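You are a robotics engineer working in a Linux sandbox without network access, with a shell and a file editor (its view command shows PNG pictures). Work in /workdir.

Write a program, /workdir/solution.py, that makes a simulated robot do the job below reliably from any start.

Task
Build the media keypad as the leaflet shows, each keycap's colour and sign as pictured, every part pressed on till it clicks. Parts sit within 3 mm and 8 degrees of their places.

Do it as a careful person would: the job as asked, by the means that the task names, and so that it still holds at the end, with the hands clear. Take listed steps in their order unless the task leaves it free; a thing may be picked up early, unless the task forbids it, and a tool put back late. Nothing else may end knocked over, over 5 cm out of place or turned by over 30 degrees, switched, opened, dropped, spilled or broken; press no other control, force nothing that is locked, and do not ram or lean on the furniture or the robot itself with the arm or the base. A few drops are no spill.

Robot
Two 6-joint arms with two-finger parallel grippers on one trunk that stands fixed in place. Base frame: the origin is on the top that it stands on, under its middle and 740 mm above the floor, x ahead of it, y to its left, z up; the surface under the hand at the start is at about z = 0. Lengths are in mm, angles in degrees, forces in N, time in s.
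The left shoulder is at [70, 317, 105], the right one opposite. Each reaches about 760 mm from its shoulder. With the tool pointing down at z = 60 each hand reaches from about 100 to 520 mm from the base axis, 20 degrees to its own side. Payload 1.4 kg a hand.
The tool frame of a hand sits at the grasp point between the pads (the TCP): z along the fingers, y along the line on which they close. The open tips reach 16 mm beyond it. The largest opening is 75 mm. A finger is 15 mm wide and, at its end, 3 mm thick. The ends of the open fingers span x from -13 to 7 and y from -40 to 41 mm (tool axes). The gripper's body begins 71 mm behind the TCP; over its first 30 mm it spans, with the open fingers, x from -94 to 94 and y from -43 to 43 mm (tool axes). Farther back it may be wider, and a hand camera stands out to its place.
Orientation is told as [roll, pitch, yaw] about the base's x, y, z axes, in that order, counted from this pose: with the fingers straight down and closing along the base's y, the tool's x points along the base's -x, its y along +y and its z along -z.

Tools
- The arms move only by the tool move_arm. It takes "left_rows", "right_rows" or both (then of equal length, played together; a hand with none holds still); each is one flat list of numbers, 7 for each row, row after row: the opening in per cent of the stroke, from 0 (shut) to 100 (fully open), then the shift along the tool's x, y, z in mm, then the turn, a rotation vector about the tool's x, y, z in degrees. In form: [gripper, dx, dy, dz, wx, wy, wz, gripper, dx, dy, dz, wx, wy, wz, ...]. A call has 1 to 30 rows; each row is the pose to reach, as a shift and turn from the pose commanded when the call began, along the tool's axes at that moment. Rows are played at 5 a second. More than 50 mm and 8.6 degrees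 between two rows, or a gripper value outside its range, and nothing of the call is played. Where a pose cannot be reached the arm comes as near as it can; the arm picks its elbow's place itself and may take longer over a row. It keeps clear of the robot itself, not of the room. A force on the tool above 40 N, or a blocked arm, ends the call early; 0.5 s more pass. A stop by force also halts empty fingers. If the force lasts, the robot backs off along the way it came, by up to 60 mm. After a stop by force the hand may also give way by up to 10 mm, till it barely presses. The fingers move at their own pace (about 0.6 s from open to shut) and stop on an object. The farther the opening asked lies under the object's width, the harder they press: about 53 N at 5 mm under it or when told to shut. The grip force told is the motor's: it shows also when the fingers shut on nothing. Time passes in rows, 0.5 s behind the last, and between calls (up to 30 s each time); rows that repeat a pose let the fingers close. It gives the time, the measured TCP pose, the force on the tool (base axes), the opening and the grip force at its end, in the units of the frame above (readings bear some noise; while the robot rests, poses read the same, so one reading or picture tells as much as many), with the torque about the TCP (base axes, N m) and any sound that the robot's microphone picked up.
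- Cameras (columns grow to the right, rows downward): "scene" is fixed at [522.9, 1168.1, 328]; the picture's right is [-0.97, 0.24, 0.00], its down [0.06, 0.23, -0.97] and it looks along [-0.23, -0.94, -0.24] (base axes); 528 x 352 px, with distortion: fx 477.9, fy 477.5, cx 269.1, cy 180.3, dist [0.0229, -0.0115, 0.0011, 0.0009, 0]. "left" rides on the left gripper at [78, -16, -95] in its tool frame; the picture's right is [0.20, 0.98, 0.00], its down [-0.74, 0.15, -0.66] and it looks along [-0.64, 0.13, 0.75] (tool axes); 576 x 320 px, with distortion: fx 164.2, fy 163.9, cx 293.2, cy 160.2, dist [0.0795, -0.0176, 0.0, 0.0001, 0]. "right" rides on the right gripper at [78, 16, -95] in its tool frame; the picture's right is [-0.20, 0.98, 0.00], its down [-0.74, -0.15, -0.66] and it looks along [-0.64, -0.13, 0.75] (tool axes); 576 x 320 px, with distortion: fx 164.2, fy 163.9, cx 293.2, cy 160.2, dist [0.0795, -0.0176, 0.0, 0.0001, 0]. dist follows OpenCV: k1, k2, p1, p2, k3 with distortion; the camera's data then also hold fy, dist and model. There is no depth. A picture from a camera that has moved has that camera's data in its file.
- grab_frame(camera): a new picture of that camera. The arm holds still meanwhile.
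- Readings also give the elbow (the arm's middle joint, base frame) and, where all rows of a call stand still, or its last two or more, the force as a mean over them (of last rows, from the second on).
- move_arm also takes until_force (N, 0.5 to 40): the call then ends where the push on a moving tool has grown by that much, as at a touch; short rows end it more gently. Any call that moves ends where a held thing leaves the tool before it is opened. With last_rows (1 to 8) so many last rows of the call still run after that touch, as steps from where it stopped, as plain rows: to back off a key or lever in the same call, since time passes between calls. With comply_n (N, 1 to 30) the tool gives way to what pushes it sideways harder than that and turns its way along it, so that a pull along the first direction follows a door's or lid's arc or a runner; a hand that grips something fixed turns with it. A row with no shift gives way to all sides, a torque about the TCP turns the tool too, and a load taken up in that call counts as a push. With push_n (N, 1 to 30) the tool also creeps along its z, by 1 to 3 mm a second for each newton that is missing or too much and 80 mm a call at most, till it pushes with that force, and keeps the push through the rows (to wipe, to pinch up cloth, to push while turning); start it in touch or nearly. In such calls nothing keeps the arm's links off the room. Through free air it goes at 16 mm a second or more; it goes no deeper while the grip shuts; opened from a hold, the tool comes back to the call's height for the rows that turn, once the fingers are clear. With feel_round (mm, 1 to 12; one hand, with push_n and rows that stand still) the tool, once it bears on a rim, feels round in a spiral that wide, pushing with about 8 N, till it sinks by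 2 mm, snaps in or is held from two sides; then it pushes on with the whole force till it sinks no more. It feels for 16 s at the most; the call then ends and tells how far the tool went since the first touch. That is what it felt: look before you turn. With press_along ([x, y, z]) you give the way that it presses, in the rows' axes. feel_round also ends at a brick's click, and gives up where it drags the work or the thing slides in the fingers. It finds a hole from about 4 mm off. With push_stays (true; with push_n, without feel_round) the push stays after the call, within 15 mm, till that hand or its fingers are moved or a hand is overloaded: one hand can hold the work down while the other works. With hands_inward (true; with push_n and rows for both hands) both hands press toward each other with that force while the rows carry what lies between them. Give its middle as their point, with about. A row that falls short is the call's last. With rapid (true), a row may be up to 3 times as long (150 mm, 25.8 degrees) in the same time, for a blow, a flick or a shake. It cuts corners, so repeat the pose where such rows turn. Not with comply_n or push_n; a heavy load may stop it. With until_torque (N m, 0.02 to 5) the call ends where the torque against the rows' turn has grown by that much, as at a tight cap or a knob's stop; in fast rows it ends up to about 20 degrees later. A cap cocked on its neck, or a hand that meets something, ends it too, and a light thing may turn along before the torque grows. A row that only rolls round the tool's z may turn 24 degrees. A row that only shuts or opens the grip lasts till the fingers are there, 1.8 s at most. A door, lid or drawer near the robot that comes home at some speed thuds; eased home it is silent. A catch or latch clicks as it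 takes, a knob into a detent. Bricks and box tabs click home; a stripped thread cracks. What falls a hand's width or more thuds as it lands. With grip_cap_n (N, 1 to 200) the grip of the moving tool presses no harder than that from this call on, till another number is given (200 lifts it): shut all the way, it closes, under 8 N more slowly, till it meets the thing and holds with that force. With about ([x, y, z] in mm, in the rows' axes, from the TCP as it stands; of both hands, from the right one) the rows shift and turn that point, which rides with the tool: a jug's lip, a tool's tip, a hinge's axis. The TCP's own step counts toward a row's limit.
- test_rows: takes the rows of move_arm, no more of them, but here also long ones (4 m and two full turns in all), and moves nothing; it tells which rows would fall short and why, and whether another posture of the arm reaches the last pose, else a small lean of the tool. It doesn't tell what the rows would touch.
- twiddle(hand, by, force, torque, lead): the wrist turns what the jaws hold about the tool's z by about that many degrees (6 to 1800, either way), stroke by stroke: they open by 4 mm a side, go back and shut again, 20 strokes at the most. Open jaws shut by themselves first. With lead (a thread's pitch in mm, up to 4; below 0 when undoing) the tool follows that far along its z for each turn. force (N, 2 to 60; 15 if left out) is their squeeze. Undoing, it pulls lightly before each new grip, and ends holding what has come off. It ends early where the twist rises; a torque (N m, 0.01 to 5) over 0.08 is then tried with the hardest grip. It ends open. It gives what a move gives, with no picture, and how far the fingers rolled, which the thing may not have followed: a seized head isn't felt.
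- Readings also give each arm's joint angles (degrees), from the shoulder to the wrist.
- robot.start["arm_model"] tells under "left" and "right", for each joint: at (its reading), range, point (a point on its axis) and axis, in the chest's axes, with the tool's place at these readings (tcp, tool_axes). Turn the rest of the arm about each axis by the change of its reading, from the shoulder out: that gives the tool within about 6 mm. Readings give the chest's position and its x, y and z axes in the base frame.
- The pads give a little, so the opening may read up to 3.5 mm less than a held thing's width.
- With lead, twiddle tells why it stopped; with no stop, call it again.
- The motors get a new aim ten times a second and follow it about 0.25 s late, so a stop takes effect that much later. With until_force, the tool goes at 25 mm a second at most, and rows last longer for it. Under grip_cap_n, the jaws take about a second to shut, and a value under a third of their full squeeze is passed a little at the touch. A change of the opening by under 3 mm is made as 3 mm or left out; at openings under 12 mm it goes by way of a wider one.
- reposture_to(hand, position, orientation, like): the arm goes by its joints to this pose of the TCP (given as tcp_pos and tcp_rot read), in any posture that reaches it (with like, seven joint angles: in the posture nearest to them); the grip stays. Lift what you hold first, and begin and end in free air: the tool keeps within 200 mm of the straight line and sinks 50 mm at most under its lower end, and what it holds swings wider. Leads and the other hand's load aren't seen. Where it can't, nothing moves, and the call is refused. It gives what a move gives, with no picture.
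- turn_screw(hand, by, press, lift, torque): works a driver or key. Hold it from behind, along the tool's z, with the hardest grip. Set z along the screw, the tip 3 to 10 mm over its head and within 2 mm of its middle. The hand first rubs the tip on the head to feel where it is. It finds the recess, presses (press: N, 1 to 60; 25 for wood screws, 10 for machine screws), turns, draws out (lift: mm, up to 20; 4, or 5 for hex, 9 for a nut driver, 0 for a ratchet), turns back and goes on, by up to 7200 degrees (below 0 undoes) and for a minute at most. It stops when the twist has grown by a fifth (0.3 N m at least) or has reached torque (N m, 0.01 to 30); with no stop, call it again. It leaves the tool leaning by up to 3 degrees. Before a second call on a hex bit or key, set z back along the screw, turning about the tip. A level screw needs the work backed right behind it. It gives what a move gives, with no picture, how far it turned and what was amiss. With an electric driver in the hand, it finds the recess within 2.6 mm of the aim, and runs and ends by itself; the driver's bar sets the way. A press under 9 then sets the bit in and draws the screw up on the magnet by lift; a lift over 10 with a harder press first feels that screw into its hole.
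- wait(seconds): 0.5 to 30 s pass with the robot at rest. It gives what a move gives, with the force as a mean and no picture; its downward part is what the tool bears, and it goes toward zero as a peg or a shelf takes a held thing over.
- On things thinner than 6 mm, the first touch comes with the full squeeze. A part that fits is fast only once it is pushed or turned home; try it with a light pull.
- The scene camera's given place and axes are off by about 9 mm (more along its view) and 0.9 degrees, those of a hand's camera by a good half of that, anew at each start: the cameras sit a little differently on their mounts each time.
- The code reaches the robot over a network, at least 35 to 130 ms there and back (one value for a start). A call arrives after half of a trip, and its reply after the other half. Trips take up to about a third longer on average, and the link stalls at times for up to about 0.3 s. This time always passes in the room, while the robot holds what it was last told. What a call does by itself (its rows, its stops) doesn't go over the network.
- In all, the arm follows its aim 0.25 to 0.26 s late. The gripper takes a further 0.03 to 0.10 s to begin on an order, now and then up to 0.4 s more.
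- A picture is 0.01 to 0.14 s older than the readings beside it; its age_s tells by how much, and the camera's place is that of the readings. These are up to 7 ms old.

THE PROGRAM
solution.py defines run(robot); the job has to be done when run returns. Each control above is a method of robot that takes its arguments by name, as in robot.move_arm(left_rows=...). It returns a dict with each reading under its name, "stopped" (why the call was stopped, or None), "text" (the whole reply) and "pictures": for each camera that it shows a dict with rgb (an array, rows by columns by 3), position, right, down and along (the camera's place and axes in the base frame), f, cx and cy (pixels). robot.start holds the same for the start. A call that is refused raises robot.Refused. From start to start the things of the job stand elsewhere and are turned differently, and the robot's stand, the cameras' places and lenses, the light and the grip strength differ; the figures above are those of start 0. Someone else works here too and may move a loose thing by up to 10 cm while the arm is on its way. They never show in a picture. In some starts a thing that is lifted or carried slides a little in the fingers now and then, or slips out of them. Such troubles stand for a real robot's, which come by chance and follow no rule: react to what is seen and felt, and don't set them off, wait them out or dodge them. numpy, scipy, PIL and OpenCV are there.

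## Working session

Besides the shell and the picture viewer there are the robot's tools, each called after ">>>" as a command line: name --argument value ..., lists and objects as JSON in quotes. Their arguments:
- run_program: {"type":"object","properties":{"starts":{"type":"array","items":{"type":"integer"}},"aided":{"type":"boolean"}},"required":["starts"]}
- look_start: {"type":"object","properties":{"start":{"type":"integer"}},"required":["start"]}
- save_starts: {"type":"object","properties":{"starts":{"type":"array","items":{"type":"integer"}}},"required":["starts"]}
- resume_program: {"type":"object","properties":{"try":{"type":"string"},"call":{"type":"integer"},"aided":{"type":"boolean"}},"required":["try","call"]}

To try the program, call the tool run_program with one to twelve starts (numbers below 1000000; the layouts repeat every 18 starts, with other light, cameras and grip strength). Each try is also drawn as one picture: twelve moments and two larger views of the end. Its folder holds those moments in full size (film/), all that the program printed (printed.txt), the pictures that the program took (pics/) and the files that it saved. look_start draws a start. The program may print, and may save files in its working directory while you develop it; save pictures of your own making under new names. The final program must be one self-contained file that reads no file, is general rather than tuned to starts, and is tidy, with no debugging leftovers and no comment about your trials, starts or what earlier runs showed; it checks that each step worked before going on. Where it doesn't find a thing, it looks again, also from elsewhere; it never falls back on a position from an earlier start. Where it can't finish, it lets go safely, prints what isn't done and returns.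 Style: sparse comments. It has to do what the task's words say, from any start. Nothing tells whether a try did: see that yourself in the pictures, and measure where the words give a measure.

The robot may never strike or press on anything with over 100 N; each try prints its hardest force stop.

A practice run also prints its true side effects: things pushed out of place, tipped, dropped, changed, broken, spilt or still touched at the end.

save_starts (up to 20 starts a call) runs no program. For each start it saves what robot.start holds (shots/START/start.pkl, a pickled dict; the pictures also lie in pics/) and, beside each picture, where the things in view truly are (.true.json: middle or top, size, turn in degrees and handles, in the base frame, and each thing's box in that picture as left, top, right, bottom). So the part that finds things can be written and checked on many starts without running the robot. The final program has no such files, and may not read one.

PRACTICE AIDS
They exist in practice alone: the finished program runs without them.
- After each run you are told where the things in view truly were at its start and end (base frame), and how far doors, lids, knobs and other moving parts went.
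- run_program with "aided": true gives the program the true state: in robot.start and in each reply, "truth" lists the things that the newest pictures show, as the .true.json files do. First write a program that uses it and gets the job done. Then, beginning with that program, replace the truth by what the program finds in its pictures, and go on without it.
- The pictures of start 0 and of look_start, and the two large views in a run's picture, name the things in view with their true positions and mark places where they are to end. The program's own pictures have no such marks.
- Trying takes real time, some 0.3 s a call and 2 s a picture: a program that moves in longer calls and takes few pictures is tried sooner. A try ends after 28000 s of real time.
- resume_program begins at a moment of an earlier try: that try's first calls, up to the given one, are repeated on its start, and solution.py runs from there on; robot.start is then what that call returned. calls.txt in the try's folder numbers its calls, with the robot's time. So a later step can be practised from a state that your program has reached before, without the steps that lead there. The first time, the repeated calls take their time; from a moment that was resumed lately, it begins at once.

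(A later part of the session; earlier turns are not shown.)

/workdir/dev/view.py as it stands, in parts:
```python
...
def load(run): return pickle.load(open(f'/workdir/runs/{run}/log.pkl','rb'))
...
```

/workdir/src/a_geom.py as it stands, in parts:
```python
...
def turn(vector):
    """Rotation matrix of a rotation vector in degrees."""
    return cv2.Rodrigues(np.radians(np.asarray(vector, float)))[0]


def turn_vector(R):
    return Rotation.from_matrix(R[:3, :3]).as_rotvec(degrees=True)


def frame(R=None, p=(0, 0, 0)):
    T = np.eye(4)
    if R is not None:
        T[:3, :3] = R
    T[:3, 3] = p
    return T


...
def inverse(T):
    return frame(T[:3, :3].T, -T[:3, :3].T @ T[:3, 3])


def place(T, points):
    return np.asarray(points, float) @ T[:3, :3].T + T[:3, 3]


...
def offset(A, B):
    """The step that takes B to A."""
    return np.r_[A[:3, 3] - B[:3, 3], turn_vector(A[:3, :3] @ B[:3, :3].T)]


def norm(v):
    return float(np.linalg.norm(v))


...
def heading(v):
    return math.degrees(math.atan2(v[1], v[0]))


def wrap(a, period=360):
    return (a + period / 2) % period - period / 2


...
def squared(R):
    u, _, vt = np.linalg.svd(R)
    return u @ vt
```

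```bash
cd /workdir && cat dev/t2.py dev/t3.py dev/t4.py dev/t5.py dev/t6.py dev/t7.py dev/view.py dev/e1.py
```

```text
from lib import *
def case_model():
    P=[Piece([oblong(-15,128,88),oblong(-.8,128,88)],'side',top='wall'),Piece([oblong(-.8,128,88),oblong(0,125.6,85.6)],'wall',top='plate')]
    for y in (19.1,-19.4):
        for i in (-1,0,1): P.append(Piece([oblong(.01,14.05,at=(-23.6+i*19.25,y))],'hole'))
    P.append(Piece([oblong(.01,11.35,3,at=(38.3,25.4))],'black'))
    P.append(Piece([circle(0,13,(38.4,-20)),circle(14,9,(38.4,-20))],'mask'))
    return Model(P)
if __name__=='__main__':
  D=V.load('006_start0');L=D['log']; m=case_model(); out=[]
  T=frame(turn((0,0,-33)),(353,346,15))
  for l in L[12:]:
    v=View(l['pic']); v.valid[125:,140:430]=0
    f=Fit(m,[v],T,plan=((8,6),(4,6),(2,5),(1,15)),slack=(20,5))
    out.append(dict(tag=l['tag'],q=l['read']['left_joint angles'],tool=toolT(l['read']),cam=v.pose,case=inverse(v.pose)@f.pose,mis=f.misfit,doubt=f.doubt))
  pickle.dump(out,open('arm006.pkl','wb'))
from lib import *
from kin import Arm
from scipy.optimize import least_squares
O=pickle.load(open('arm006.pkl','rb')); arm=Arm(V.load('006_start0')['start'])
mount=inverse(O[0]['tool'])@O[0]['cam']
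Q=np.array([o['q'] for o in O])[:,[0,1,3,4,5,6]]
S=np.zeros_like(Q); s=np.zeros(6)
for i in range(1,len(Q)):
    s=np.clip(s+(Q[i]-Q[i-1])/0.18,-1,1); S[i]=s
idx=list(range(1,24))+list(range(24,len(O),6))
pre={}
for i in idx:
    p,R,P,A=arm.fk(Q[i],True)
    masses=[(1,(P[1]+P[2])/2,1.4),(2,(P[2]+P[3])/2,1.0),(3,P[3],0.5),(4,P[5],0.4),(5,place(frame(R,p),(-44,0,-95)),0.7)]
    tau=np.array([sum(m*9.81e-3*np.cross(c-P[j],-Z)@A[j] for k,c,m in masses if k>=j) for j in range(6)])
    pre[i]=(frame(R,p),tau)
def res(x,use):
    x=x*use; off,comp,bl,mt,cs,sg=x[:6],x[6:12],x[12:18],x[18:24],x[24:28],x[28:34]
    T=frame(turn((0,0,-33+cs[3])),np.array([353,346,15])+cs[:3]); r=[]
    for i in idx:
        F,tau=pre[i]
        p,R=arm.fk(Q[i]+off+comp*tau-bl*S[i]+sg*np.tanh(tau/0.1))
        tool=nudge(O[i]['tool'],offset(frame(R,p),F))
        r.append(offset(tool@nudge(mount,mt)@O[i]['case'],T)*[1,1,1,3,3,5])
    return np.r_[np.ravel(r),off/3,comp/.5,bl,mt[:3]/8,mt[3:]/.6,cs*[2,2,1,3],sg]
for name,u in (('off',[1,0,0,1,1,0]),('off+bl',[1,0,1,1,1,0]),('off+bl+comp',[1,1,1,1,1,0]),('all',[1,1,1,1,1,1])):
    use=np.repeat(u,[6,6,6,6,4,6]); f=least_squares(res,np.zeros(34),args=(use,),max_nfev=8,diff_step=None)
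    r=f.fun[:6*len(idx)].reshape(-1,6)/[1,1,1,3,3,5]; x=f.x*use
    print(name,'rms',r.std(0),'\n off',x[:6],'comp',x[6:12],'\n bl',x[12:18],'mount',x[18:24],'case',x[24:28],'sg',x[28:])
print(pre[5][1],pre[12][1])
from lib import *
def fingers(g,v):
    w=v.w; P=[]
    rings=np.reshape(g[:24],(-1,6)); yo2=g[24:]
    for s in (1,-1):
        R=[]
        for k,(z,x0,x1,yi,yo,ybi) in enumerate(rings):
            if s<0: yo=yo2[k]
            r=[(x1,s*(w/2+yo),z),(x0,s*(w/2+ybi+1),z),(x0,s*(w/2+ybi),z),(x1,s*(w/2+yi),z)]
            R.append(r if s>0 else r[::-1])
        R=R[::-1]
        for a,b in zip(R,R[1:]): P.append(Piece([a,b],'finger'))
    P.append(Piece([oblong(-90,20,250,(10,0)),oblong(-50,20,250,(10,0))],'mask'))
    return Model(P)
g=[16,-4.5,7,0,2.9,0, -3,-21,7.2,0.1,4.9,.3, -25,-40,7.6,1,13.2,1.8, -52,-64,8.3,2.4,24,3.8, 2.9,4.7,13,23.5]
if __name__=='__main__':
  L=V.load('006_start0')['log']; G=[];P=[]
  def mk(pic,r,side='left'):
    v=View(pic); tool=frame(Rotation.from_euler('xyz',r[side+'_tcp_rot'],degrees=True).as_matrix()@np.diag([-1.,1,-1]),r[side+'_tcp_pos'])
    v.pose=inverse(tool)@v.pose; v.w=r[side+'_width']; return v
  G.append([mk(l['pic'],l['read']) for l in L[7:11]])
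  for i in list(range(1,18)):
    s=pickle.load(open(f'../shots/{i}/start.pkl','rb')); G.append([mk(s['pictures']['left'],s)])
    if i<9: G.append([mk(s['pictures']['right'],s,'right')])
  print('nominal sd',np.std([vs[0].pose for vs in G if vs[0].pose[1,3]<0],0).round(4).tolist())
  for vs in G:
    f=Fit(fingers(g,vs[0]),[vs[0]],np.eye(4),plan=((8,8),(4,8),(2,6),(1,8)),slack=(5,.01)); P.append(f.pose)
  g,P=calibrate(fingers,g,G,P,[1,2,4,6,7,8,9,10,11,13,14,15,16,17,19,20,21,22,23,24,25,26,27],rounds=10,sig=2,rot=60,every=5,P0=[np.eye(4)]*len(G))
  O=np.array([offset(T,np.eye(4)) for T in P]); print(O[:3]); print(O.mean(0),O.std(0))
from lib import *
def switch(g):
    bw,b0,cz,bh,fw,fh,tw,th,rw,rh,sw,st,sh=g
    P=[Piece([oblong(-bh,b0),oblong(-bh+cz,bw),oblong(0,bw)],'black'),
       Piece([oblong(0,fw),oblong(fh,fw),oblong(th,tw)],'cream'),
       Piece([oblong(th,rw),oblong(th+rh,rw)],'stem'),
       Piece([oblong(th+rh,sw,st),oblong(sh,sw,st)],'stem'),Piece([oblong(th+rh,st,sw),oblong(sh,st,sw)],'stem')]
    return Model(P,True)
g=[13.8,11,2,6,15.6,1,13,6,6.5,.3,4,1.3,10.5]
def ground(v):
    r,gg,b=blur(v.rgb,0.7).transpose(2,0,1)
    v.ground=(((gg>r*1.04)&(gg>b*1.1)&(gg>45))|((r>gg*1.45)&(gg>b*1.6)&(r>100))).astype(np.float32)
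if __name__=='__main__':
  L=V.load('004_start2')['log']; m=switch(g); G=[];P=[]
  for i in (12,13,14,19,20,21,22):
    v=View(L[i]['pic']); ground(v); best=None
    H=[frame(turn((0,0,166)),(377,445,6))] if i<15 else [frame(turn((0,0,a))@turn((0,79,0)),(466,549,8)) for a in (-47,43,133,223)]
    for T in H:
      for dx in (-4,4):
       for dy in (-4,4):
        f=Fit(m,[v],shift(dx,dy,0)@T,plan=((2,10),(1,10)),slack=(10,10),around=T)
        if best is None or f.misfit<best.misfit: best=f
    print(i,best.pose[:3,3],best.pose[:3,2],best.misfit,best.doubt); G.append([v]); P.append(best.pose)
  g,P=calibrate(switch,g,G,P,[0,1,2,3,5,6,7,8,9,10,11,12],rounds=12)
  m=switch(g); F=[Fit(m,vs,T,plan=((1,8),)) for vs,T in zip(G,P)]
  for f in F: print(f.pose[:3,3],f.pose[:3,2],f.misfit)
  V.sheet([show(f,5) for f in F],2)
from lib import *
from t5 import ground
def display(g):
    W,D,H,bv,gw,gd,gy,sw,sd,sy,sh,pw,pd,py,ph,pc=g
    P=[Piece([oblong(0,W,D),oblong(H-bv,W,D),oblong(H,W-2*bv,D-2*bv)],'black'),
       Piece([oblong(H+.02,gw,gd,(0,gy))],'glass'),
       Piece([oblong(H,sw,sd,(0,sy)),oblong(H+sh,sw,sd,(0,sy))],'stripe'),
       Piece([oblong(-ph,pw-pc,pd-pc,(0,py)),oblong(-ph+1.5,pw,pd,(0,py)),oblong(0,pw,pd,(0,py))],'plug')]
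    return Model(P,True)
g=[34,20,10.8,.6,28,12,2.3,28,1.9,-7.2,.4,10.8,2.4,4,6,.8]
if __name__=='__main__':
  L=V.load('004_start2')['log']; L3=V.load('003_start0')['log']; L6=V.load('006_start0')['log']; m=display(g); G=[];P=[]
  A=frame(turn((0,0,136))@turn((25,0,0)),(425,495,4.5)); B=frame(turn((0,0,66))@turn((-90,0,0)),(376,454,10))
  for l,H in [(L[i],[A]) for i in (15,16,17,18)]+[(l,[shift(-5,0,0)@B]) for l in (L3[5],L3[6],L6[11],L6[18],L6[20])]:
    v=View(l['pic']); ground(v); best=None
    for T in H:
      for dx in (-4,4):
       for dy in (-4,4):
        f=Fit(m,[v],shift(dx,dy,-3)@T,plan=((2,10),(1,10)),slack=(10,.5),around=T)
        if best is None or f.misfit<best.misfit: best=f
    print(best.pose[:3,3],best.pose[:3,1],best.pose[:3,2],best.misfit,best.doubt); G.append([v]); P.append(best.pose)
  g,P=calibrate(display,g,G,P,list(range(1,16)),rounds=12)
  m=display(g); F=[Fit(m,vs,T,plan=((1,8),)) for vs,T in zip(G,P)]
  for f in F: print(f.pose[:3,3],f.pose[:3,2],f.misfit)
  V.sheet([show(f,3) for f in F],2)
from lib import *
def arrow(z,size,h,at,deg):
    return place(frame(turn((0,0,deg)),(0,0,z)),[(at+h*.5,0,0),(at-h*.5,size/2,0),(at-h*.5,-size/2,0)])
def bar(z,size,w,at,deg): return place(frame(turn((0,0,deg))),oblong(z,w,size,(at,0)))
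SIGN={'green':(0,0),'white':(90,0),'yellow':(-90,0),'red':(90,-1),'blue':(180,1),'purple':(0,1)}
def cap(g,v):
    W,sh,T,H,s0,h0,a0,s1,h1,a1,bw1,b1,s2,h2,a2,bw2,b2=g; c=v.c; deg,k=SIGN[c]; ink='ink' if c in('white','yellow') else 'chalk'; z=H+.02
    P=[Piece([oblong(0,W),oblong(sh,W),oblong(H,T)],c)]
    if k==0: P.append(Piece([arrow(z,s0,h0,a0,deg)],ink))
    if k==1: P+=[Piece([arrow(z,s1,h1,a1,deg)],ink),Piece([bar(z,s1,bw1,b1,deg)],ink)]
    if k==-1: P+=[Piece([arrow(z,s2,h2,a2,deg)],ink),Piece([bar(z,s2,bw2,b2,deg)],ink)]
    return Model(P)
def knob(g):
    W,H,bv,bh=g
    return Model([Piece([circle(0,W,n=16),circle(H-bh,W,n=16),circle(H,W-2*bv,n=16)],'copper')])
g=[18,3,14,10,8,7,0,7,5.5,-1,1.5,3,8,5,1.3,1.5,-3]
if __name__=='__main__':
  L=V.load('003_start0')['log']; G=[];P=[]
  pos={'blue':(154,168),'green':(221,176),'purple':(124,130),'yellow':(162,100),'red':(183,206),'white':(192,138)}
  for i,cs in ((8,'green yellow red blue purple'),(9,'green white yellow red'),(10,'green white yellow'),(7,'red blue purple')):
   for c in cs.split():
    v=View(L[i]['pic']); v.c=c; best=None; T=frame(turn((0,0,-128)),(*pos[c],4)); m=cap(g,v)
    for dx in (-5,5):
       for dy in (-5,5):
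        f=Fit(m,[v],shift(dx,dy,-5)@T,plan=((4,5),(2,10),(1,10)),slack=(10,.5))
        sc=f.misfit+np.linalg.norm(f.patches[0].colours[(c,(0,0,2))]-PAINT[c])
        if best is None or sc<bs: best=f;bs=sc
    print(c,offset(best.pose,T),best.misfit); G.append([v]); P.append(best.pose)
  g,P=calibrate(cap,g,G,P,list(range(1,17)),rounds=12,rot=.5)
  F=[Fit(cap(g,vs[0]),vs,T,plan=((1,8),)) for vs,T in zip(G,P)]
  ims=[show(f,3) for f in F[:12]]
  G=[];P=[];g=[22,15,1,1]
  for i in (7,8,9):
    v=View(L[i]['pic']); f=Fit(knob(g),[v],shift(112,76,0),plan=((4,8),(2,10),(1,10)),slack=(10,.3)); G.append([v]); P.append(f.pose); print(f.pose[:3,3])
  g,P=calibrate(knob,g,G,P,[1,2,3],rounds=7,rot=5)
  V.sheet(ims+[show(Fit(knob(g),vs,T,plan=((1,8),),slack=(10,.3)),3) for vs,T in zip(G,P)],3)
import sys,pickle,cv2,numpy as np
def load(run): return pickle.load(open(f'/workdir/runs/{run}/log.pkl','rb'))
def sheet(ims,cols,path='/workdir/dev/v.png'):
    h=max(i.shape[0] for i in ims); w=max(i.shape[1] for i in ims)
    ims=[cv2.copyMakeBorder(i,0,h-i.shape[0],0,w-i.shape[1],0) for i in ims]
    while len(ims)%cols: ims.append(np.zeros_like(ims[0]))
    g=np.vstack([np.hstack(ims[i:i+cols]) for i in range(0,len(ims),cols)])
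    cv2.imwrite(path,np.ascontiguousarray(g[:,:,::-1]))
def lab(im,t):
    im=np.ascontiguousarray(im).copy(); cv2.putText(im,str(t),(3,14),0,0.5,(255,0,255),1); return im
def zoom(im,x,y,w,h,k):
    return cv2.warpAffine(im,np.array([[k,0,-(x-w/2)*k],[0,k,-(y-h/2)*k]],float),(int(w*k),int(h*k)),flags=cv2.INTER_CUBIC)
if __name__=='__main__':
    L=load(sys.argv[1])['log']
    idx=[int(a) for a in sys.argv[2:]] or range(len(L))
    sheet([lab(L[i]['pic']['rgb'][::-1,::-1],f"{i} {L[i]['tag']}") for i in idx],3)
def proj(pic,P):
    P=np.atleast_2d(P)-pic['position']; z=P@pic['along']; x=P@pic['right']/z; y=P@pic['down']/z
    k1,k2,p1,p2,k3=pic['dist']; r=x*x+y*y; m=1+k1*r+k2*r*r
    return np.c_[pic['cx']+pic['f']*(x*m+2*p1*x*y+p2*(r+2*x*x)),pic['cy']+pic['fy']*(y*m+p1*(r+2*y*y)+2*p2*x*y)]
def run(robot):
    d=Dev(robot); d.verbose=False
    T=robot.start['truth']
    f=lambda n:[np.array(o['centre']) for o in T if o['name']==n]
    P=np.array([300,700,130.])
    for yaw in (-15,75,165):
        for g in (100,22):
            d.go(P,pose(yaw),g=g,hold=3); d.pic('side',cam='scene')
    d.go(P,pose(75,-70)); d.pic('end',cam='scene')
    d.go([300,620,130],pose(45))
    d.go([300,520,60],pose(20,20))
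    for g in (100,70,45,22,0):
        d.go([300,520,60],pose(20,20),g=g,hold=4); d.pic('fing')
    c=f('keypad case')[0]
    d.go([330,400,100],pose(0),g=100)
    rng=np.random.default_rng(0)
    for yaw in (-90,-60,-30,0,30,60,90,110,60,0,-60,0):
        for k in range(2):
            pitch=rng.uniform(-25,20); z=rng.uniform(55,110)
            R=rv([0,0,yaw])@rv([rng.uniform(-10,10),pitch,0])@R0
            p=np.array([c[0],c[1],z])+rv([0,0,yaw])@[rng.uniform(30,50)+pitch*1.0,0,0]
            d.go(p,R); d.pic('case')
    d.go([c[0]+30,c[1],60],pose(0))
    def step(v,tag,pic=False):
        d.last=robot.move_arm(left_rows=[100.,*v,0,0,0])
        if pic: d.pic(tag); d.log[-1]['v']=v
        else: d.log.append(dict(tag=tag,v=v,read={k:x for k,x in d.last.items() if k not in('pictures','truth')}))
    for ax in range(3):
        for sg in [1]*8+[-1]*16+[1]*8:
            v=[0.,0.,0.]; v[ax]=1.0*sg
            step(v,'step%d'%ax,True)
    d.save()
```

View /workdir/start0/pics/000_scene.png

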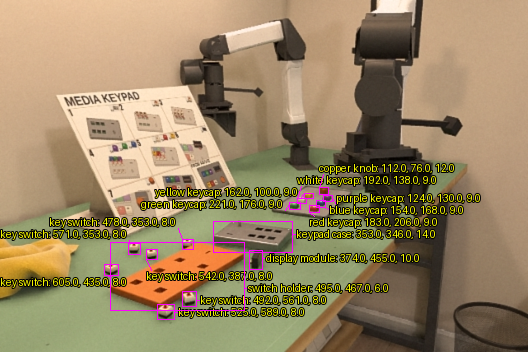

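```bash
cd /workdir && python -c "
import json,pickle
for s in (0,2):
  T=json.load(open(f'shots/{s}/pics/000_scene.true.json')) if 0 else None
import glob
print(glob.glob('shots/2/*')+glob.glob('shots/2/pics/*'))
f=[x for x in glob.glob('shots/2/pics/*scene*true.json')][0]
T=json.load(open(f))
for o in (T if isinstance(T,list) else T.get('things',T)): print(o)
s=pickle.load(open('shots/2/start.pkl','rb')); print(s.keys()); print(s['arm_model']['left'])
"; python dev/view.py 003_start0 1 4 5 8; cat runs/006_start0/calls.txt | head -20
```

```text
['shots/2/start.pkl', 'shots/2/pics', 'shots/2/pics/000_scene.png', 'shots/2/pics/000_left.json', 'shots/2/pics/000_left.png', 'shots/2/pics/000_scene.json', 'shots/2/pics/000_scene.true.json', 'shots/2/pics/000_right.true.json', 'shots/2/pics/000_right.png', 'shots/2/pics/000_left.true.json', 'shots/2/pics/000_right.json']
{'name': 'keypad case', 'centre': [306.0, 279.0, 14.0], 'size': [128.0, 88.0, 28.0], 'yaw': -62.0, 'tilt': 0, 'foot_top_z': [0.0, 28.0], 'box': [248, 204, 316, 240]}
{'name': 'key switch', 'centre': [593.0, 529.0, 10.0], 'size': [16.0, 16.0, 17.0], 'yaw': 90.0, 'tilt': 17, 'foot_top_z': [-1.0, 22.0], 'box': [95, 281, 109, 293]}
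{'name': 'key switch', 'centre': [552.0, 367.0, 8.0], 'size': [16.0, 16.0, 17.0], 'yaw': -100.0, 'tilt': 0, 'foot_top_z': [0.0, 17.0], 'box': [145, 237, 156, 247]}
{'name': 'key switch', 'centre': [646.0, 482.0, 8.0], 'size': [16.0, 16.0, 17.0], 'yaw': 175.0, 'tilt': 0, 'foot_top_z': [0.0, 17.0], 'box': [71, 268, 84, 279]}
{'name': 'key switch', 'centre': [522.0, 588.0, 8.0], 'size': [16.0, 16.0, 17.0], 'yaw': -16.0, 'tilt': 0, 'foot_top_z': [0.0, 17.0], 'box': [132, 302, 148, 316]}
{'name': 'key switch', 'centre': [466.0, 549.0, 8.0], 'size': [16.0, 16.0, 17.0], 'yaw': -47.0, 'tilt': 79, 'foot_top_z': [-1.0, 17.0], 'box': [177, 286, 189, 300]}
{'name': 'key switch', 'centre': [377.0, 445.0, 8.0], 'size': [16.0, 16.0, 17.0], 'yaw': 166.0, 'tilt': 0, 'foot_top_z': [0.0, 17.0], 'box': [239, 254, 250, 266]}
{'name': 'blue keycap', 'centre': [160.0, 180.0, 9.0], 'size': [18.0, 18.0, 10.0], 'yaw': -139.0, 'tilt': 0, 'foot_top_z': [4.0, 14.0], 'box': [337, 200, 348, 207]}
{'name': 'green keycap', 'centre': [228.0, 176.0, 9.0], 'size': [18.0, 18.0, 10.0], 'yaw': -139.0, 'tilt': 0, 'foot_top_z': [4.0, 14.0], 'box': [307, 199, 318, 207]}
{'name': 'red keycap', 'centre': [196.0, 212.0, 9.0], 'size': [18.0, 18.0, 10.0], 'yaw': -139.0, 'tilt': 0, 'foot_top_z': [4.0, 14.0], 'box': [323, 205, 335, 212]}
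{'name': 'white keycap', 'centre': [191.0, 144.0, 9.0], 'size': [18.0, 18.0, 10.0], 'yaw': -139.0, 'tilt': 0, 'foot_top_z': [4.0, 14.0], 'box': [321, 194, 332, 202]}
{'name': 'display module', 'centre': [425.0, 495.0, 6.0], 'size': [34.0, 20.0, 17.0], 'yaw': 136.0, 'tilt': 25, 'foot_top_z': [-6.0, 18.0], 'box': [202, 265, 225, 284]}
{'name': 'switch holder', 'centre': [495.0, 467.0, 6.0], 'size': [204.0, 100.0, 12.0], 'yaw': -135.0, 'tilt': 0, 'foot_top_z': [0.0, 12.0], 'box': [101, 238, 238, 306]}
{'name': 'keypad leaflet', 'centre': [458.0, 100.0, 133.0], 'size': [420.0, 193.0, 265.0], 'yaw': -126.0, 'tilt': 0, 'foot_top_z': [0.0, 265.0], 'box': [116, 76, 294, 236]}
{'name': 'keycap tray', 'centre': [158.0, 147.0, 5.0], 'size': [230.0, 130.0, 9.0], 'yaw': -139.0, 'tilt': 0, 'foot_top_z': [0.0, 9.0], 'box': [288, 182, 365, 221]}
dict_keys(['stopped', 'text', 'time', 'left_tcp_pos', 'left_tcp_rot', 'left_force', 'left_torque', 'left_width', 'left_grip_force', 'left_joint angles', 'left_elbow', 'right_tcp_pos', 'right_tcp_rot', 'right_force', 'right_torque', 'right_width', 'right_grip_force', 'right_joint angles', 'right_elbow', 'chest position', 'chest axes', 'pictures', 'arm_model'])
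{'at': [-58.77, 1.79, 0.0, 101.79, 76.07, 90.63, -58.57], 'range': [[-148.0, 173.0], [-88.0, 118.0], [0.0, 0.0], [2.0, 175.0], [-88.0, 88.0], [2.0, 178.0], [-118.0, 118.0]], 'point': [[60.0, 300.0, -40.9], [70.4, 317.1, 0.0], [70.4, 317.1, 0.0], [74.7, 324.1, 263.9], [205.4, 539.8, 264.7], [226.1, 574.0, 191.0], [205.4, 540.6, 155.4]], 'axis': [[0.0, 0.0, -1.0], [-0.8551, 0.5185, 0.0], [0.0, 0.0, 0.0], [-0.8551, 0.5185, 0.0], [-0.8551, 0.5185, 0.0], [0.5185, 0.8551, 0.0061], [0.0063, -0.0109, 0.9999]], 'slides': [False, False, False, False, False, False, False], 'tcp': [160.6, 541.9, 24.7], 'tool_axes': [[-1.0, -0.0036, 0.0062], [-0.0036, 0.9999, 0.0109], [-0.0063, 0.0109, -0.9999]]}
1 1.8 s move_arm
2 1.9 s grab_frame
3 3.2 s move_arm
4 3.2 s grab_frame
5 4.6 s move_arm
6 4.6 s grab_frame
7 5.9 s move_arm
8 6.0 s grab_frame
9 7.3 s move_arm
10 7.4 s grab_frame
11 8.7 s move_arm
12 8.8 s grab_frame
13 12.0 s move_arm
14 12.1 s grab_frame
15 14.8 s move_arm
16 16.6 s move_arm
17 18.2 s move_arm
18 18.3 s grab_frame
19 19.9 s move_arm
20 19.9 s grab_frame
```

View /workdir/dev/v.png

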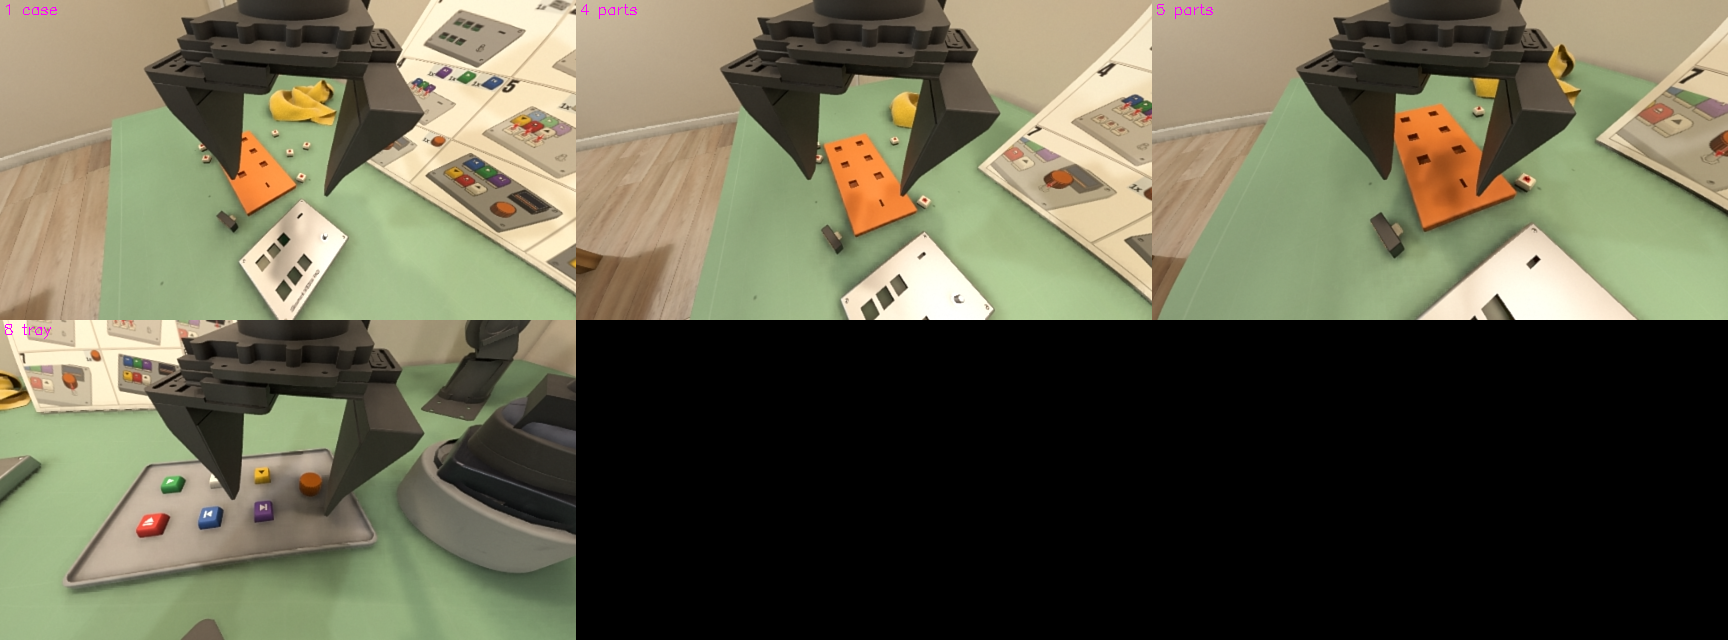

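```bash
cd /workdir && cat > src/d_arm.py <<'EOF'
class Arm:
    """Kinematics of the left arm, from the robot's own description."""

    JOINTS = [0, 1, 3, 4, 5, 6]

    def __init__(self, start):
        model, chest = start["arm_model"]["left"], np.array(start["chest position"])
        self.rest, self.limits, self.points, self.axes = (
            np.array(model[key], float)[self.JOINTS] for key in ("at", "range", "point", "axis"))
        self.points += chest
        self.axes /= np.linalg.norm(self.axes, axis=1, keepdims=True)
        self.tool = frame(squared(np.array(model["tool_axes"]).T), model["tcp"] + chest)
        self.root = self.points[0] * (1, 1, 0)
        gap = self.points[4] - self.points[5]
        self.wrist = place(inverse(self.tool), self.points[5] + self.axes[5] * (gap @ self.axes[5]))

    def chain(self, q):
        """The tool's pose, and a point and the direction of each joint's axis."""
        R, t = np.eye(3), np.zeros(3)
        points, axes = np.empty((6, 3)), np.empty((6, 3))
        for i, step in enumerate(self.axes * (q - self.rest)[:, None]):
            points[i], axes[i] = R @ self.points[i] + t, R @ self.axes[i]
            R = R @ turn(step)
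            t = points[i] - R @ self.points[i]
        return frame(R, t) @ self.tool, points, axes

    def pose(self, q):
        return self.chain(q)[0]

    def rates(self, q, point=None):
        """The tool's pose, and how a point on it shifts and turns for a degree of each joint."""
        T, points, axes = self.chain(q)
        return T, np.vstack([np.radians(np.cross(axes, (T[:3, 3] if point is None else point) - points)).T, axes.T])

    def solve(self, T, near=None):
        """Joint angles for a pose, or None if it lies beyond the arm's length."""
        if near is None:
            swung = heading(place(T, self.wrist) - self.root) - heading(place(self.tool, self.wrist) - self.root)
            near = np.array([self.rest[0] + wrap(swung) * self.axes[0, 2], 35, 120, 50, 90, 0])
            near[5] = turn_vector(T[:3, :3] @ self.pose(near)[:3, :3].T) @ self.chain(near)[2][5]
        q = np.array(near, float)
        for _ in range(25):
            now, J = self.rates(q)
            error = offset(T, now)
            if norm(error) < 0.01:
                q[5] = wrap(q[5])
                return q
            step = np.linalg.solve(J.T @ J + 1e-4 * np.eye(6), J.T @ error)
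            q += step * min(1, 25 / np.abs(step).max())
        return None

    def room(self, q):
        """Degrees left to the nearest joint limit."""
        return -99 if q is None else float(np.minimum(q - self.limits[:, 0], self.limits[:, 1] - q).min())

    def weight(self, q):
        """Gravity's torque at each joint."""
        T, p, axes = self.chain(q)
        centres = np.array([(p[1] + p[2]) / 2, (p[2] + p[3]) / 2, p[3], p[5], place(T, (-44, 0, -95))])
        loads = np.triu(np.ones((6, 5)), -1) * [1.4, 1.0, 0.5, 0.4, 0.7] * 9.81e-3
        return (np.cross(loads @ centres - loads.sum(1)[:, None] * p, -Z) * axes).sum(1)


EOF
cat > dev/rec.py <<'EOF'
import pickle as _pk, time as _tm
np.set_printoptions(precision=2,suppress=True,linewidth=190)
class Rec:
    def __init__(s,robot):
        s._r=robot; s.start=robot.start; s.Refused=robot.Refused; s.log=[]; s.notes=[]
    def __getattr__(s,name):
        f=getattr(s._r,name)
        def call(**kw):
            o=f(**kw); s.log.append((name,kw,o)); return o
        return call
    def note(s,*a): s.notes.append((len(s.log),)+a)
    def save(s): _pk.dump(dict(start=s.start,log=s.log,notes=s.notes),open('log.pkl','wb'))
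def read_pose(r): return frame(Rotation.from_euler('xyz',r['left_tcp_rot'],degrees=True).as_matrix()@np.diag([-1.,1,-1]),r['left_tcp_pos'])
EOF
cat > dev/e2.py <<'EOF'
def run(robot):
    robot=Rec(robot); arm=Arm(robot.start); rng=np.random.default_rng(1)
    C=read_pose(robot.start); qc=arm.solve(C)
    def send(Q,tag):
        nonlocal C,qc
        rows=[]
        for q in Q:
            D=inverse(C)@arm.pose(q); rows+=[60.,*D[:3,3],*turn_vector(D)]
        robot.move_arm(left_rows=[float(x) for x in rows]); qc=Q[-1]; C=arm.pose(qc); robot.note(tag,qc)
    def path(a,b):
        n=int(max(norm(offset(arm.pose(a),arm.pose(b))[:3])/35,np.abs(a-b).max()/6,norm(offset(arm.pose(a),arm.pose(b))[3:])/7))+1
        return [a+(b-a)*i/n for i in range(1,n+1)]
    for k in range(22):
        while 1:
            r=rng.uniform(180,560); h=rng.uniform(5,50); pitch=max(0,(r-380)/5)+rng.uniform(0,10)
            T=frame(turn((0,0,h))@turn((0,-pitch,0))@turn((0,0,rng.uniform(-70,70)))@np.diag([-1.,1,-1]),arm.root+turn((0,0,h))@(r,0,rng.uniform(75,110)))
            q=arm.solve(T)
            if arm.room(q)>4: break
        send(path(qc,q),'far')
        sg=np.array([1,1,-1,-1,1,1.])
        b=np.array([.3,.6,.5,.3,.15,.15])
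        mode=k%4
        for j in range(6):
            J=arm.rates(q)[1]; q=q+np.linalg.solve(J,rng.normal(0,1,6)*[1,1,1,.3,.3,.3])
            if mode==0: send([q-sg*(2*b+.5),q],'b0')
            if mode==1: send([q-sg*(2*b+.5)]*2+[q-sg*.3,q,q],'b1')
            if mode==2: send([q-sg*(2*b+.5)]*2+[q-sg*(2*b+.5)*(1-i/4) for i in range(1,5)]+[q]*3,'b2')
            if mode==3: send([q+sg*(2*b+.3)*(-.75)**i for i in range(8)]+[q]*2,'b3')
        send([q],'same'); send([q],'same')
        robot.wait(seconds=1); robot.note('wait',qc)
    robot.save()
EOF
cat src/a_geom.py src/d_arm.py dev/rec.py dev/e2.py > solution.py; python -c "
exec(open('solution.py').read())
import pickle,time
s=pickle.load(open('shots/2/start.pkl','rb')); a=Arm(s); print(a.wrist,a.weight(a.rest))
t=time.time()
for y in range(-180,180,40): print(y,a.solve(frame(turn((0,0,y))@np.diag([-1.,1,-1]),(350,350,30))))
print(time.time()-t)
T,J=a.rates(a.solve(frame(np.diag([-1.,1,-1]),(350,350,30)))); print(np.linalg.solve(J,[0,0,-10,0,0,0]))
"
```

```text
[ -43.98   -0.03 -166.35] [ 0.    5.47  5.2   0.01 -0.01 -0.  ]
-180 [-11.51  -0.2  127.01  53.19  90.   168.49]
-140 [  -4.87    1.13  125.67   53.2    90.   -144.87]
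-100 [  -1.37    6.46  119.93   53.6    90.   -101.38]
-60 [ -2.2   12.6  112.65  54.75  90.   -62.2 ]
-20 [ -6.03  16.88 107.15  55.97  90.   -26.03]
20 [-11.11  17.8  105.92  56.27  90.     8.89]
60 [-15.77  15.06 109.53  55.41  90.    44.23]
100 [-18.29   9.58 116.33  54.09  90.    81.7 ]
140 [-16.99   3.44 123.25  53.3   90.   123.  ]
0.01620006561279297
[-0.    0.74  1.42 -2.16  0.    0.  ]
```

>>> run_program --starts '[0]'

```text
start 0: the program ran to its end; ended at 376 s after 220 calls; force stops 0; side effects: none; picture: runs/007_start0/film.png
truly, at the start (base frame, mm): keypad case middle [353.0, 346.0, 14.0], turned -33.0 degrees; key switch middle [571.0, 353.0, 8.0], turned 78.0 degrees; key switch middle [542.0, 387.0, 8.0], turned 105.0 degrees; key switch middle [605.0, 435.0, 8.0], turned -139.0 degrees; key switch middle [525.0, 589.0, 8.0], turned 51.0 degrees; key switch middle [492.0, 561.0, 8.0], turned 102.0 degrees; key switch middle [478.0, 353.0, 8.0], turned -20.0 degrees; blue keycap middle [154.0, 168.0, 9.0], turned -128.0 degrees; green keycap middle [221.0, 176.0, 9.0], turned -128.0 degrees; purple keycap middle [124.0, 130.0, 9.0], turned -128.0 degrees; yellow keycap middle [162.0, 100.0, 9.0], turned -128.0 degrees; red keycap middle [183.0, 206.0, 9.0], turned -128.0 degrees; white keycap middle [192.0, 138.0, 9.0], turned -128.0 degrees; display module middle [374.0, 455.0, 10.0], turned 66.0 degrees; copper knob middle [112.0, 76.0, 12.0], turned -128.0 degrees; switch holder middle [495.0, 467.0, 6.0], turned -135.0 degrees
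truly, at the end (base frame, mm): keypad case middle [353.0, 346.0, 14.0], turned -33.0 degrees; key switch middle [571.0, 353.0, 8.0], turned 78.0 degrees; key switch middle [542.0, 387.0, 8.0], turned 105.0 degrees; key switch middle [605.0, 435.0, 8.0], turned -139.0 degrees; key switch middle [525.0, 589.0, 8.0], turned 51.0 degrees; key switch middle [492.0, 561.0, 8.0], turned 102.0 degrees; key switch middle [478.0, 353.0, 8.0], turned -20.0 degrees; blue keycap middle [154.0, 168.0, 9.0], turned -128.0 degrees; green keycap middle [221.0, 176.0, 9.0], turned -128.0 degrees; purple keycap middle [124.0, 130.0, 9.0], turned -128.0 degrees; yellow keycap middle [162.0, 100.0, 9.0], turned -128.0 degrees; red keycap middle [183.0, 206.0, 9.0], turned -128.0 degrees; white keycap middle [192.0, 138.0, 9.0], turned -128.0 degrees; display module middle [374.0, 455.0, 10.0], turned 66.0 degrees; copper knob middle [112.0, 76.0, 12.0], turned -128.0 degrees; switch holder middle [495.0, 467.0, 6.0], turned -135.0 degrees
```

```bash
cd /workdir && ls runs/007_start0 && cat > dev/t8.py <<'EOF'
from lib import *
exec(open('/workdir/src/d_arm.py').read()); exec(open('/workdir/dev/rec.py').read())
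D=V.load('007_start0'); arm=Arm(D['start'])
rows=[]
for n,tag,qc in D['notes']:
    r=D['log'][n-1][2]; T=read_pose(r); qr=np.array(r['left_joint angles'])[Arm.JOINTS]; q=arm.solve(T,qr)
    rows.append((tag,qc,q,qr,T))
for i,(tag,qc,q,qr,T) in enumerate(rows[:52]):
    print(tag,'lag',qc-q,'fk',q-qr,'cart',offset(T,arm.pose(qc))[:3], arm.weight(q)[1:4] if tag=='far' else '')
print(D['log'][3][2]['text'])
EOF
cd dev && python t8.py
```

```text
calls.txt
film
film.png
log.pkl
pics
printed.txt
solution.py
far lag [ 0.43  0.85 -0.98  0.01 -0.12  0.62] fk [-0.02 -0.01  0.01  0.    0.08  0.09] cart [-5.2  -1.4   1.09] [8.95 5.22 0.03]
b0 lag [ 0.49  0.77 -1.16  0.25  0.15  0.48] fk [-0.03 -0.02  0.15 -0.06  0.04  0.08] cart [-4.64 -1.36  0.  ] 
b0 lag [ 0.59  0.86 -1.22  0.3   0.24  0.7 ] fk [ 0.02 -0.05  0.02 -0.06  0.01  0.03] cart [-5.09 -1.12  0.37] 
b0 lag [ 0.25  0.55 -0.81  0.16  0.17  0.34] fk [ 0.05 -0.04  0.02 -0.07  0.03 -0.04] cart [-2.69 -1.54  0.13] 
b0 lag [ 0.45  0.21 -0.09 -0.56  0.33  0.41] fk [-0.05  0.02 -0.09  0.08 -0.05 -0.04] cart [-3.28 -0.81  1.32] 
b0 lag [ 0.24  0.63 -0.6  -0.23  0.36  0.28] fk [ 0.07  0.06 -0.11  0.09  0.04 -0.02] cart [-2.58 -2.42  1.75] 
b0 lag [ 0.36  0.76 -0.78 -0.04  0.17  0.23] fk [ 0.01 -0.01  0.04 -0.06 -0.01 -0.08] cart [-3.54 -1.5   1.6 ] 
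same lag [ 0.34  0.76 -0.79 -0.04  0.17  0.21] fk [-0.06 -0.01  0.05  0.04 -0.01 -0.06] cart [-3.44 -1.6   1.6 ] 
same lag [ 0.32  0.75 -0.75 -0.07  0.17  0.2 ] fk [-0.05 -0.    0.01  0.07 -0.01 -0.05] cart [-3.34 -1.6   1.7 ] 
wait lag [ 0.32  0.72 -0.7  -0.09  0.17  0.2 ] fk [-0.05  0.03 -0.04  0.09 -0.01 -0.04] cart [-3.24 -1.5   1.7 ] 
far lag [ 0.07  0.1  -0.35 -0.2   0.02 -0.74] fk [-0.01  0.03  0.04  0.03 -0.05  0.05] cart [-2.21 -0.8  -0.98] [9.39 5.52 0.32]
b1 lag [ 0.32  0.15 -0.48 -0.32  0.25  0.27] fk [ 0.03 -0.03 -0.05 -0.01 -0.01  0.02] cart [-3.75  0.7  -1.28] 
b1 lag [ 0.4   0.58 -0.24 -0.62  0.46  0.49] fk [ 0.05 -0.07  0.06  0.01  0.05  0.05] cart [-3.97  0.71  2.65] 
b1 lag [ 0.32  0.54 -0.41 -0.52  0.51  0.29] fk [ 0.03 -0.06  0.17 -0.1   0.02  0.02] cart [-4.01 -0.17  1.6 ] 
b1 lag [ 0.42  0.49 -0.61 -0.5   0.42  0.44] fk [ 0.03 -0.05  0.04  0.01  0.02  0.03] cart [-5.1   0.6   0.27] 
b1 lag [ 0.43  0.81 -0.88 -0.26  0.42  0.66] fk [ 0.    0.    0.09  0.02 -0.03  0.09] cart [-5.23  0.9   1.28] 
b1 lag [ 0.3   0.58 -0.1  -0.44  0.34  0.6 ] fk [-0.    0.02 -0.01 -0.01  0.04 -0.02] cart [-2.58  0.88  3.29] 
same lag [ 0.28  0.58 -0.11 -0.44  0.33  0.58] fk [ 0.01  0.02  0.   -0.01  0.04 -0.01] cart [-2.58  0.78  3.29] 
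same lag [ 0.28  0.56 -0.08 -0.45  0.33  0.58] fk [ 0.02  0.04  0.07 -0.    0.04 -0.  ] cart [-2.48  0.78  3.29] 
wait lag [ 0.27  0.54 -0.02 -0.48  0.33  0.58] fk [ 0.02 -0.04  0.01  0.03  0.04  0.  ] cart [-2.38  0.78  3.39] 
far lag [-0.45 -0.76  0.57  0.43 -0.12  0.23] fk [-0.05 -0.05  0.06  0.04 -0.05 -0.04] cart [ 3.8   1.96 -1.36] [5.97 5.12 0.02]
b2 lag [ 0.34  0.22 -0.38 -0.4   0.12  0.29] fk [ 0.04 -0.02 -0.06  0.07  0.05  0.05] cart [-3.3  -1.68 -0.23] 
b2 lag [ 0.25  0.66 -0.74 -0.24  0.32  0.27] fk [-0.01 -0.05  0.    0.05  0.01 -0.  ] cart [-3.23 -3.13  0.22] 
b2 lag [ 0.36  0.3  -0.75  0.08  0.36  0.34] fk [ 0.05  0.02  0.   -0.02  0.01 -0.04] cart [-2.76 -1.98 -1.44] 
b2 lag [ 0.37  0.77 -0.94 -0.03  0.46  0.44] fk [ 0.02 -0.04 -0.02 -0.02  0.03  0.02] cart [-3.44 -3.01 -0.13] 
b2 lag [ 0.46  0.56 -0.76 -0.22  0.52  0.42] fk [-0.   -0.06  0.03 -0.04 -0.02  0.01] cart [-3.58 -2.81 -0.18] 
b2 lag [ 0.34  0.64 -0.85 -0.14  0.42  0.36] fk [-0.01  0.01 -0.1   0.1   0.04  0.09] cart [-3.45 -3.08 -0.34] 
same lag [ 0.37  0.68 -0.89 -0.07  0.5   0.39] fk [-0.04 -0.03 -0.05  0.03 -0.04  0.06] cart [-3.35 -3.08 -0.34] 
same lag [ 0.38  0.67 -0.88 -0.08  0.5   0.41] fk [-0.06 -0.02 -0.07  0.04 -0.04  0.05] cart [-3.35 -2.98 -0.34] 
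wait lag [ 0.36  0.65 -0.86 -0.08  0.5   0.39] fk [-0.04 -0.    0.01  0.04 -0.04  0.06] cart [-3.25 -2.98 -0.34] 
far lag [ 0.26  1.29 -1.41  0.51 -0.05 -0.24] fk [ 0.08 -0.16  0.16 -0.08  0.04  0.  ] cart [-4.41  0.32  1.67] [8.55 5.22 0.04]
b3 lag [-0.14  0.05 -0.39  0.06  0.07  0.04] fk [ 0.07 -0.08  0.13 -0.02  0.04  0.08] cart [-1.06 -1.38 -1.28] 
b3 lag [-0.1  -0.1  -0.02  0.09 -0.09 -0.26] fk [ 0.05 -0.07 -0.02  0.06  0.02  0.07] cart [ 0.32 -0.43 -0.66] 
b3 lag [-0.07 -0.18  0.04 -0.01  0.12 -0.15] fk [-0.02 -0.1   0.06 -0.03 -0.07 -0.  ] cart [ 0.31 -0.78 -0.91] 
b3 lag [-0.07  0.25 -0.52  0.18 -0.1   0.08] fk [ 0.01  0.05 -0.04 -0.    0.09  0.03] cart [-1.36 -0.51 -0.59] 
b3 lag [ 0.08  0.02 -0.32  0.13  0.06 -0.03] fk [ 0.   -0.07 -0.   -0.02 -0.01  0.02] cart [-0.99 -0.01 -1.19] 
b3 lag [ 0.   -0.19 -0.15  0.03  0.08 -0.03] fk [ 0.02  0.01 -0.02 -0.01 -0.05  0.04] cart [-0.55 -0.4  -1.68] 
same lag [ 0.   -0.19 -0.15  0.03  0.08 -0.03] fk [ 0.02  0.01 -0.02 -0.01 -0.05  0.04] cart [-0.55 -0.4  -1.68] 
same lag [ 0.   -0.19 -0.15  0.03  0.08 -0.03] fk [ 0.02  0.01 -0.02 -0.01 -0.05  0.04] cart [-0.55 -0.4  -1.68] 
wait lag [ 0.   -0.19 -0.15  0.03  0.08 -0.03] fk [ 0.02  0.01 -0.02 -0.01 -0.05  0.04] cart [-0.55 -0.4  -1.68] 
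far lag [ 0.1   0.41 -0.51 -0.66 -0.09  0.59] fk [-0.02 -0.05  0.06  0.02 -0.06  0.03] cart [-4.76  0.16 -1.39] [10.44  6.06  0.93]
b0 lag [ 0.28  0.55 -0.64 -0.46  0.02  0.22] fk [ 0.02 -0.02  0.03 -0.02  0.05  0.06] cart [-4.73  1.33 -0.4 ] 
b0 lag [ 0.35  0.52  0.25 -0.9   0.21  0.27] fk [ 0.07  0.   -0.11  0.09  0.03 -0.01] cart [-2.76  2.11  4.27] 
b0 lag [ 0.23  0.34 -0.42 -0.19  0.29  0.14] fk [ 0.01 -0.03  0.03  0.02 -0.01  0.04] cart [-2.71  0.65 -0.1 ] 
b0 lag [ 0.31  0.51 -0.9  -0.02  0.44  0.34] fk [-0.03 -0.03  0.12 -0.15  0.06  0.04] cart [-4.19  0.6  -1.37] 
b0 lag [ 0.33 -0.1   0.43 -0.7   0.63  0.35] fk [-0.02  0.06 -0.01  0.1  -0.05 -0.03] cart [-1.25  1.17  0.55] 
b0 lag [ 0.31  0.06 -0.21 -0.43  0.44  0.36] fk [ 0.01 -0.    0.01  0.06 -0.04 -0.01] cart [-2.97  1.05 -1.78] 
same lag [ 0.29  0.01 -0.16 -0.3   0.4   0.3 ] fk [ 0.04 -0.05 -0.05  0.14 -0.    0.05] cart [-2.27  1.15 -1.58] 
same lag [ 0.29  0.01 -0.16 -0.3   0.4   0.3 ] fk [ 0.04 -0.05 -0.05  0.14 -0.    0.05] cart [-2.27  1.15 -1.58] 
wait lag [ 0.31 -0.01 -0.14 -0.31  0.47  0.39] fk [ 0.02 -0.04 -0.07  0.15 -0.08 -0.04] cart [-2.27  1.15 -1.58] 
far lag [ 0.28 -0.61  0.04  0.82  0.3  -0.15] fk [ 0.   -0.   -0.04 -0.02  0.06  0.04] cart [ 3.56  0.93 -2.59] [5.74 5.41 0.24]
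b1 lag [ 0.46  0.56 -0.85 -0.06  0.57  0.4 ] fk [-0.02  0.01  0.02  0.09 -0.03  0.03] cart [-4.24  0.18 -1.15] 
time: 7.5
left_tcp_pos: [309.8, 573.8, 86.2]
left_tcp_rot: [-1.1, -0.5, 110.9]
left_force: [-0.6, -0.6, -0.4]
left_torque: [-0.04, 0.0, 0.01]
left_width: 44.9
left_grip_force: 0.0
left_joint angles: [-53.5, 26.0, 0.0, 81.3, 71.6, 89.8, 57.5]
left_elbow: [141.2, 409.1, 342.0]
right_tcp_pos: [298.0, -243.3, 128.4]
right_tcp_rot: [0.4, 0.3, 0.0]
right_force: [-0.4, -0.6, -0.2]
right_torque: [0.0, -0.02, -0.06]
right_width: 75.1
right_grip_force: 0.0
right_joint angles: [11.1, 3.6, 0.0, 100.2, 76.4, 89.6, 11.2]
right_elbow: [96.0, -292.9, 369.1]
left joints allow a turn about the tool's z of: [180.0, -60.0]
chest position: [0.1, 0.1, 104.9]
chest axes: [[1.0, 0.0, 0.0], [0.0, 1.0, 0.0], [0.0, 0.0, 1.0]]
```

```bash
cd /workdir/dev && cat >> t8.py <<'EOF'
print('=====')
import collections
S=collections.defaultdict(list)
for k in range(22):
    g=rows[k*10:k*10+10]; E=np.array([offset(T,arm.pose(qc)) for tag,qc,q,qr,T in g[1:7]]); Lg=np.array([qc-q for tag,qc,q,qr,T in g[1:7]])
    S[g[1][0]].append((E.mean(0),E.std(0,ddof=1),Lg.mean(0),Lg.std(0,ddof=1)))
for t,v in S.items():
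    v=np.array(v); print(t,'\n rms sd cart',np.sqrt((v[:,1]**2).mean(0)),'joint sd',np.sqrt((v[:,3]**2).mean(0))); print(np.c_[v[:,0,:3],v[:,2]])
EOF
python t8.py | sed -n '/=====/,$p'
```

```text
=====
b0 
 rms sd cart [1.01 0.62 1.12 0.14 0.15 0.14] joint sd [0.13 0.2  0.36 0.26 0.16 0.14]
[[-3.64 -1.46  0.86  0.4   0.63 -0.78 -0.02  0.24  0.41]
 [-3.1   1.15  0.19  0.3   0.31 -0.25 -0.45  0.34  0.28]
 [-2.88 -1.47 -1.01  0.25  0.46 -0.67 -0.04  0.33  0.36]
 [-4.42 -0.99 -1.04  0.27  0.34 -0.48 -0.59  0.32  0.21]
 [-3.98 -0.47  0.06  0.27  0.65 -0.64 -0.24  0.27  0.27]
 [-2.69 -2.24 -2.92  0.09  0.03 -0.46 -0.4   0.26  0.22]]
b1 
 rms sd cart [0.84 0.5  1.24 0.14 0.16 0.14] joint sd [0.11 0.19 0.28 0.19 0.13 0.14]
[[-4.1   0.6   1.3   0.36  0.52 -0.45 -0.44  0.4   0.46]
 [-4.42 -0.09 -0.27  0.32  0.51 -0.59 -0.39  0.39  0.3 ]
 [-3.9   0.81  1.41  0.41  0.5  -0.33 -0.49  0.35  0.45]
 [-4.09 -2.3   0.99  0.26  0.74 -0.76 -0.38  0.41  0.4 ]
 [-4.5   0.68  1.26  0.37  0.54 -0.43 -0.53  0.38  0.5 ]
 [-3.29 -1.22  1.84  0.25  0.53 -0.44 -0.4   0.36  0.37]]
b2 
 rms sd cart [0.6  0.55 0.83 0.1  0.13 0.1 ] joint sd [0.08 0.18 0.21 0.18 0.12 0.12]
[[-3.29 -2.62 -0.35  0.35  0.53 -0.74 -0.16  0.37  0.35]
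 [-4.22  0.81  2.17  0.28  0.69 -0.58 -0.41  0.28  0.39]
 [-4.11 -0.72  1.07  0.28  0.77 -0.73 -0.35  0.43  0.28]
 [-3.12 -2.62  1.77  0.19  0.63 -0.5  -0.44  0.2   0.29]
 [-3.18 -1.44  1.89  0.28  0.58 -0.47 -0.33  0.38  0.38]]
b3 
 rms sd cart [0.66 0.57 0.92 0.13 0.12 0.12] joint sd [0.13 0.17 0.22 0.14 0.1  0.13]
[[-0.55 -0.59 -1.05 -0.05 -0.02 -0.22  0.08  0.02 -0.06]
 [-0.34 -0.02  0.19  0.08 -0.02  0.06 -0.1   0.02  0.12]
 [-0.66 -0.73 -1.47 -0.08  0.15 -0.57  0.35 -0.05 -0.06]
 [-0.62 -0.51 -0.97 -0.11  0.06 -0.28  0.14 -0.07 -0.06]
 [-0.39 -1.14 -3.5  -0.08 -0.17 -0.47  0.23 -0.03  0.02]]
```

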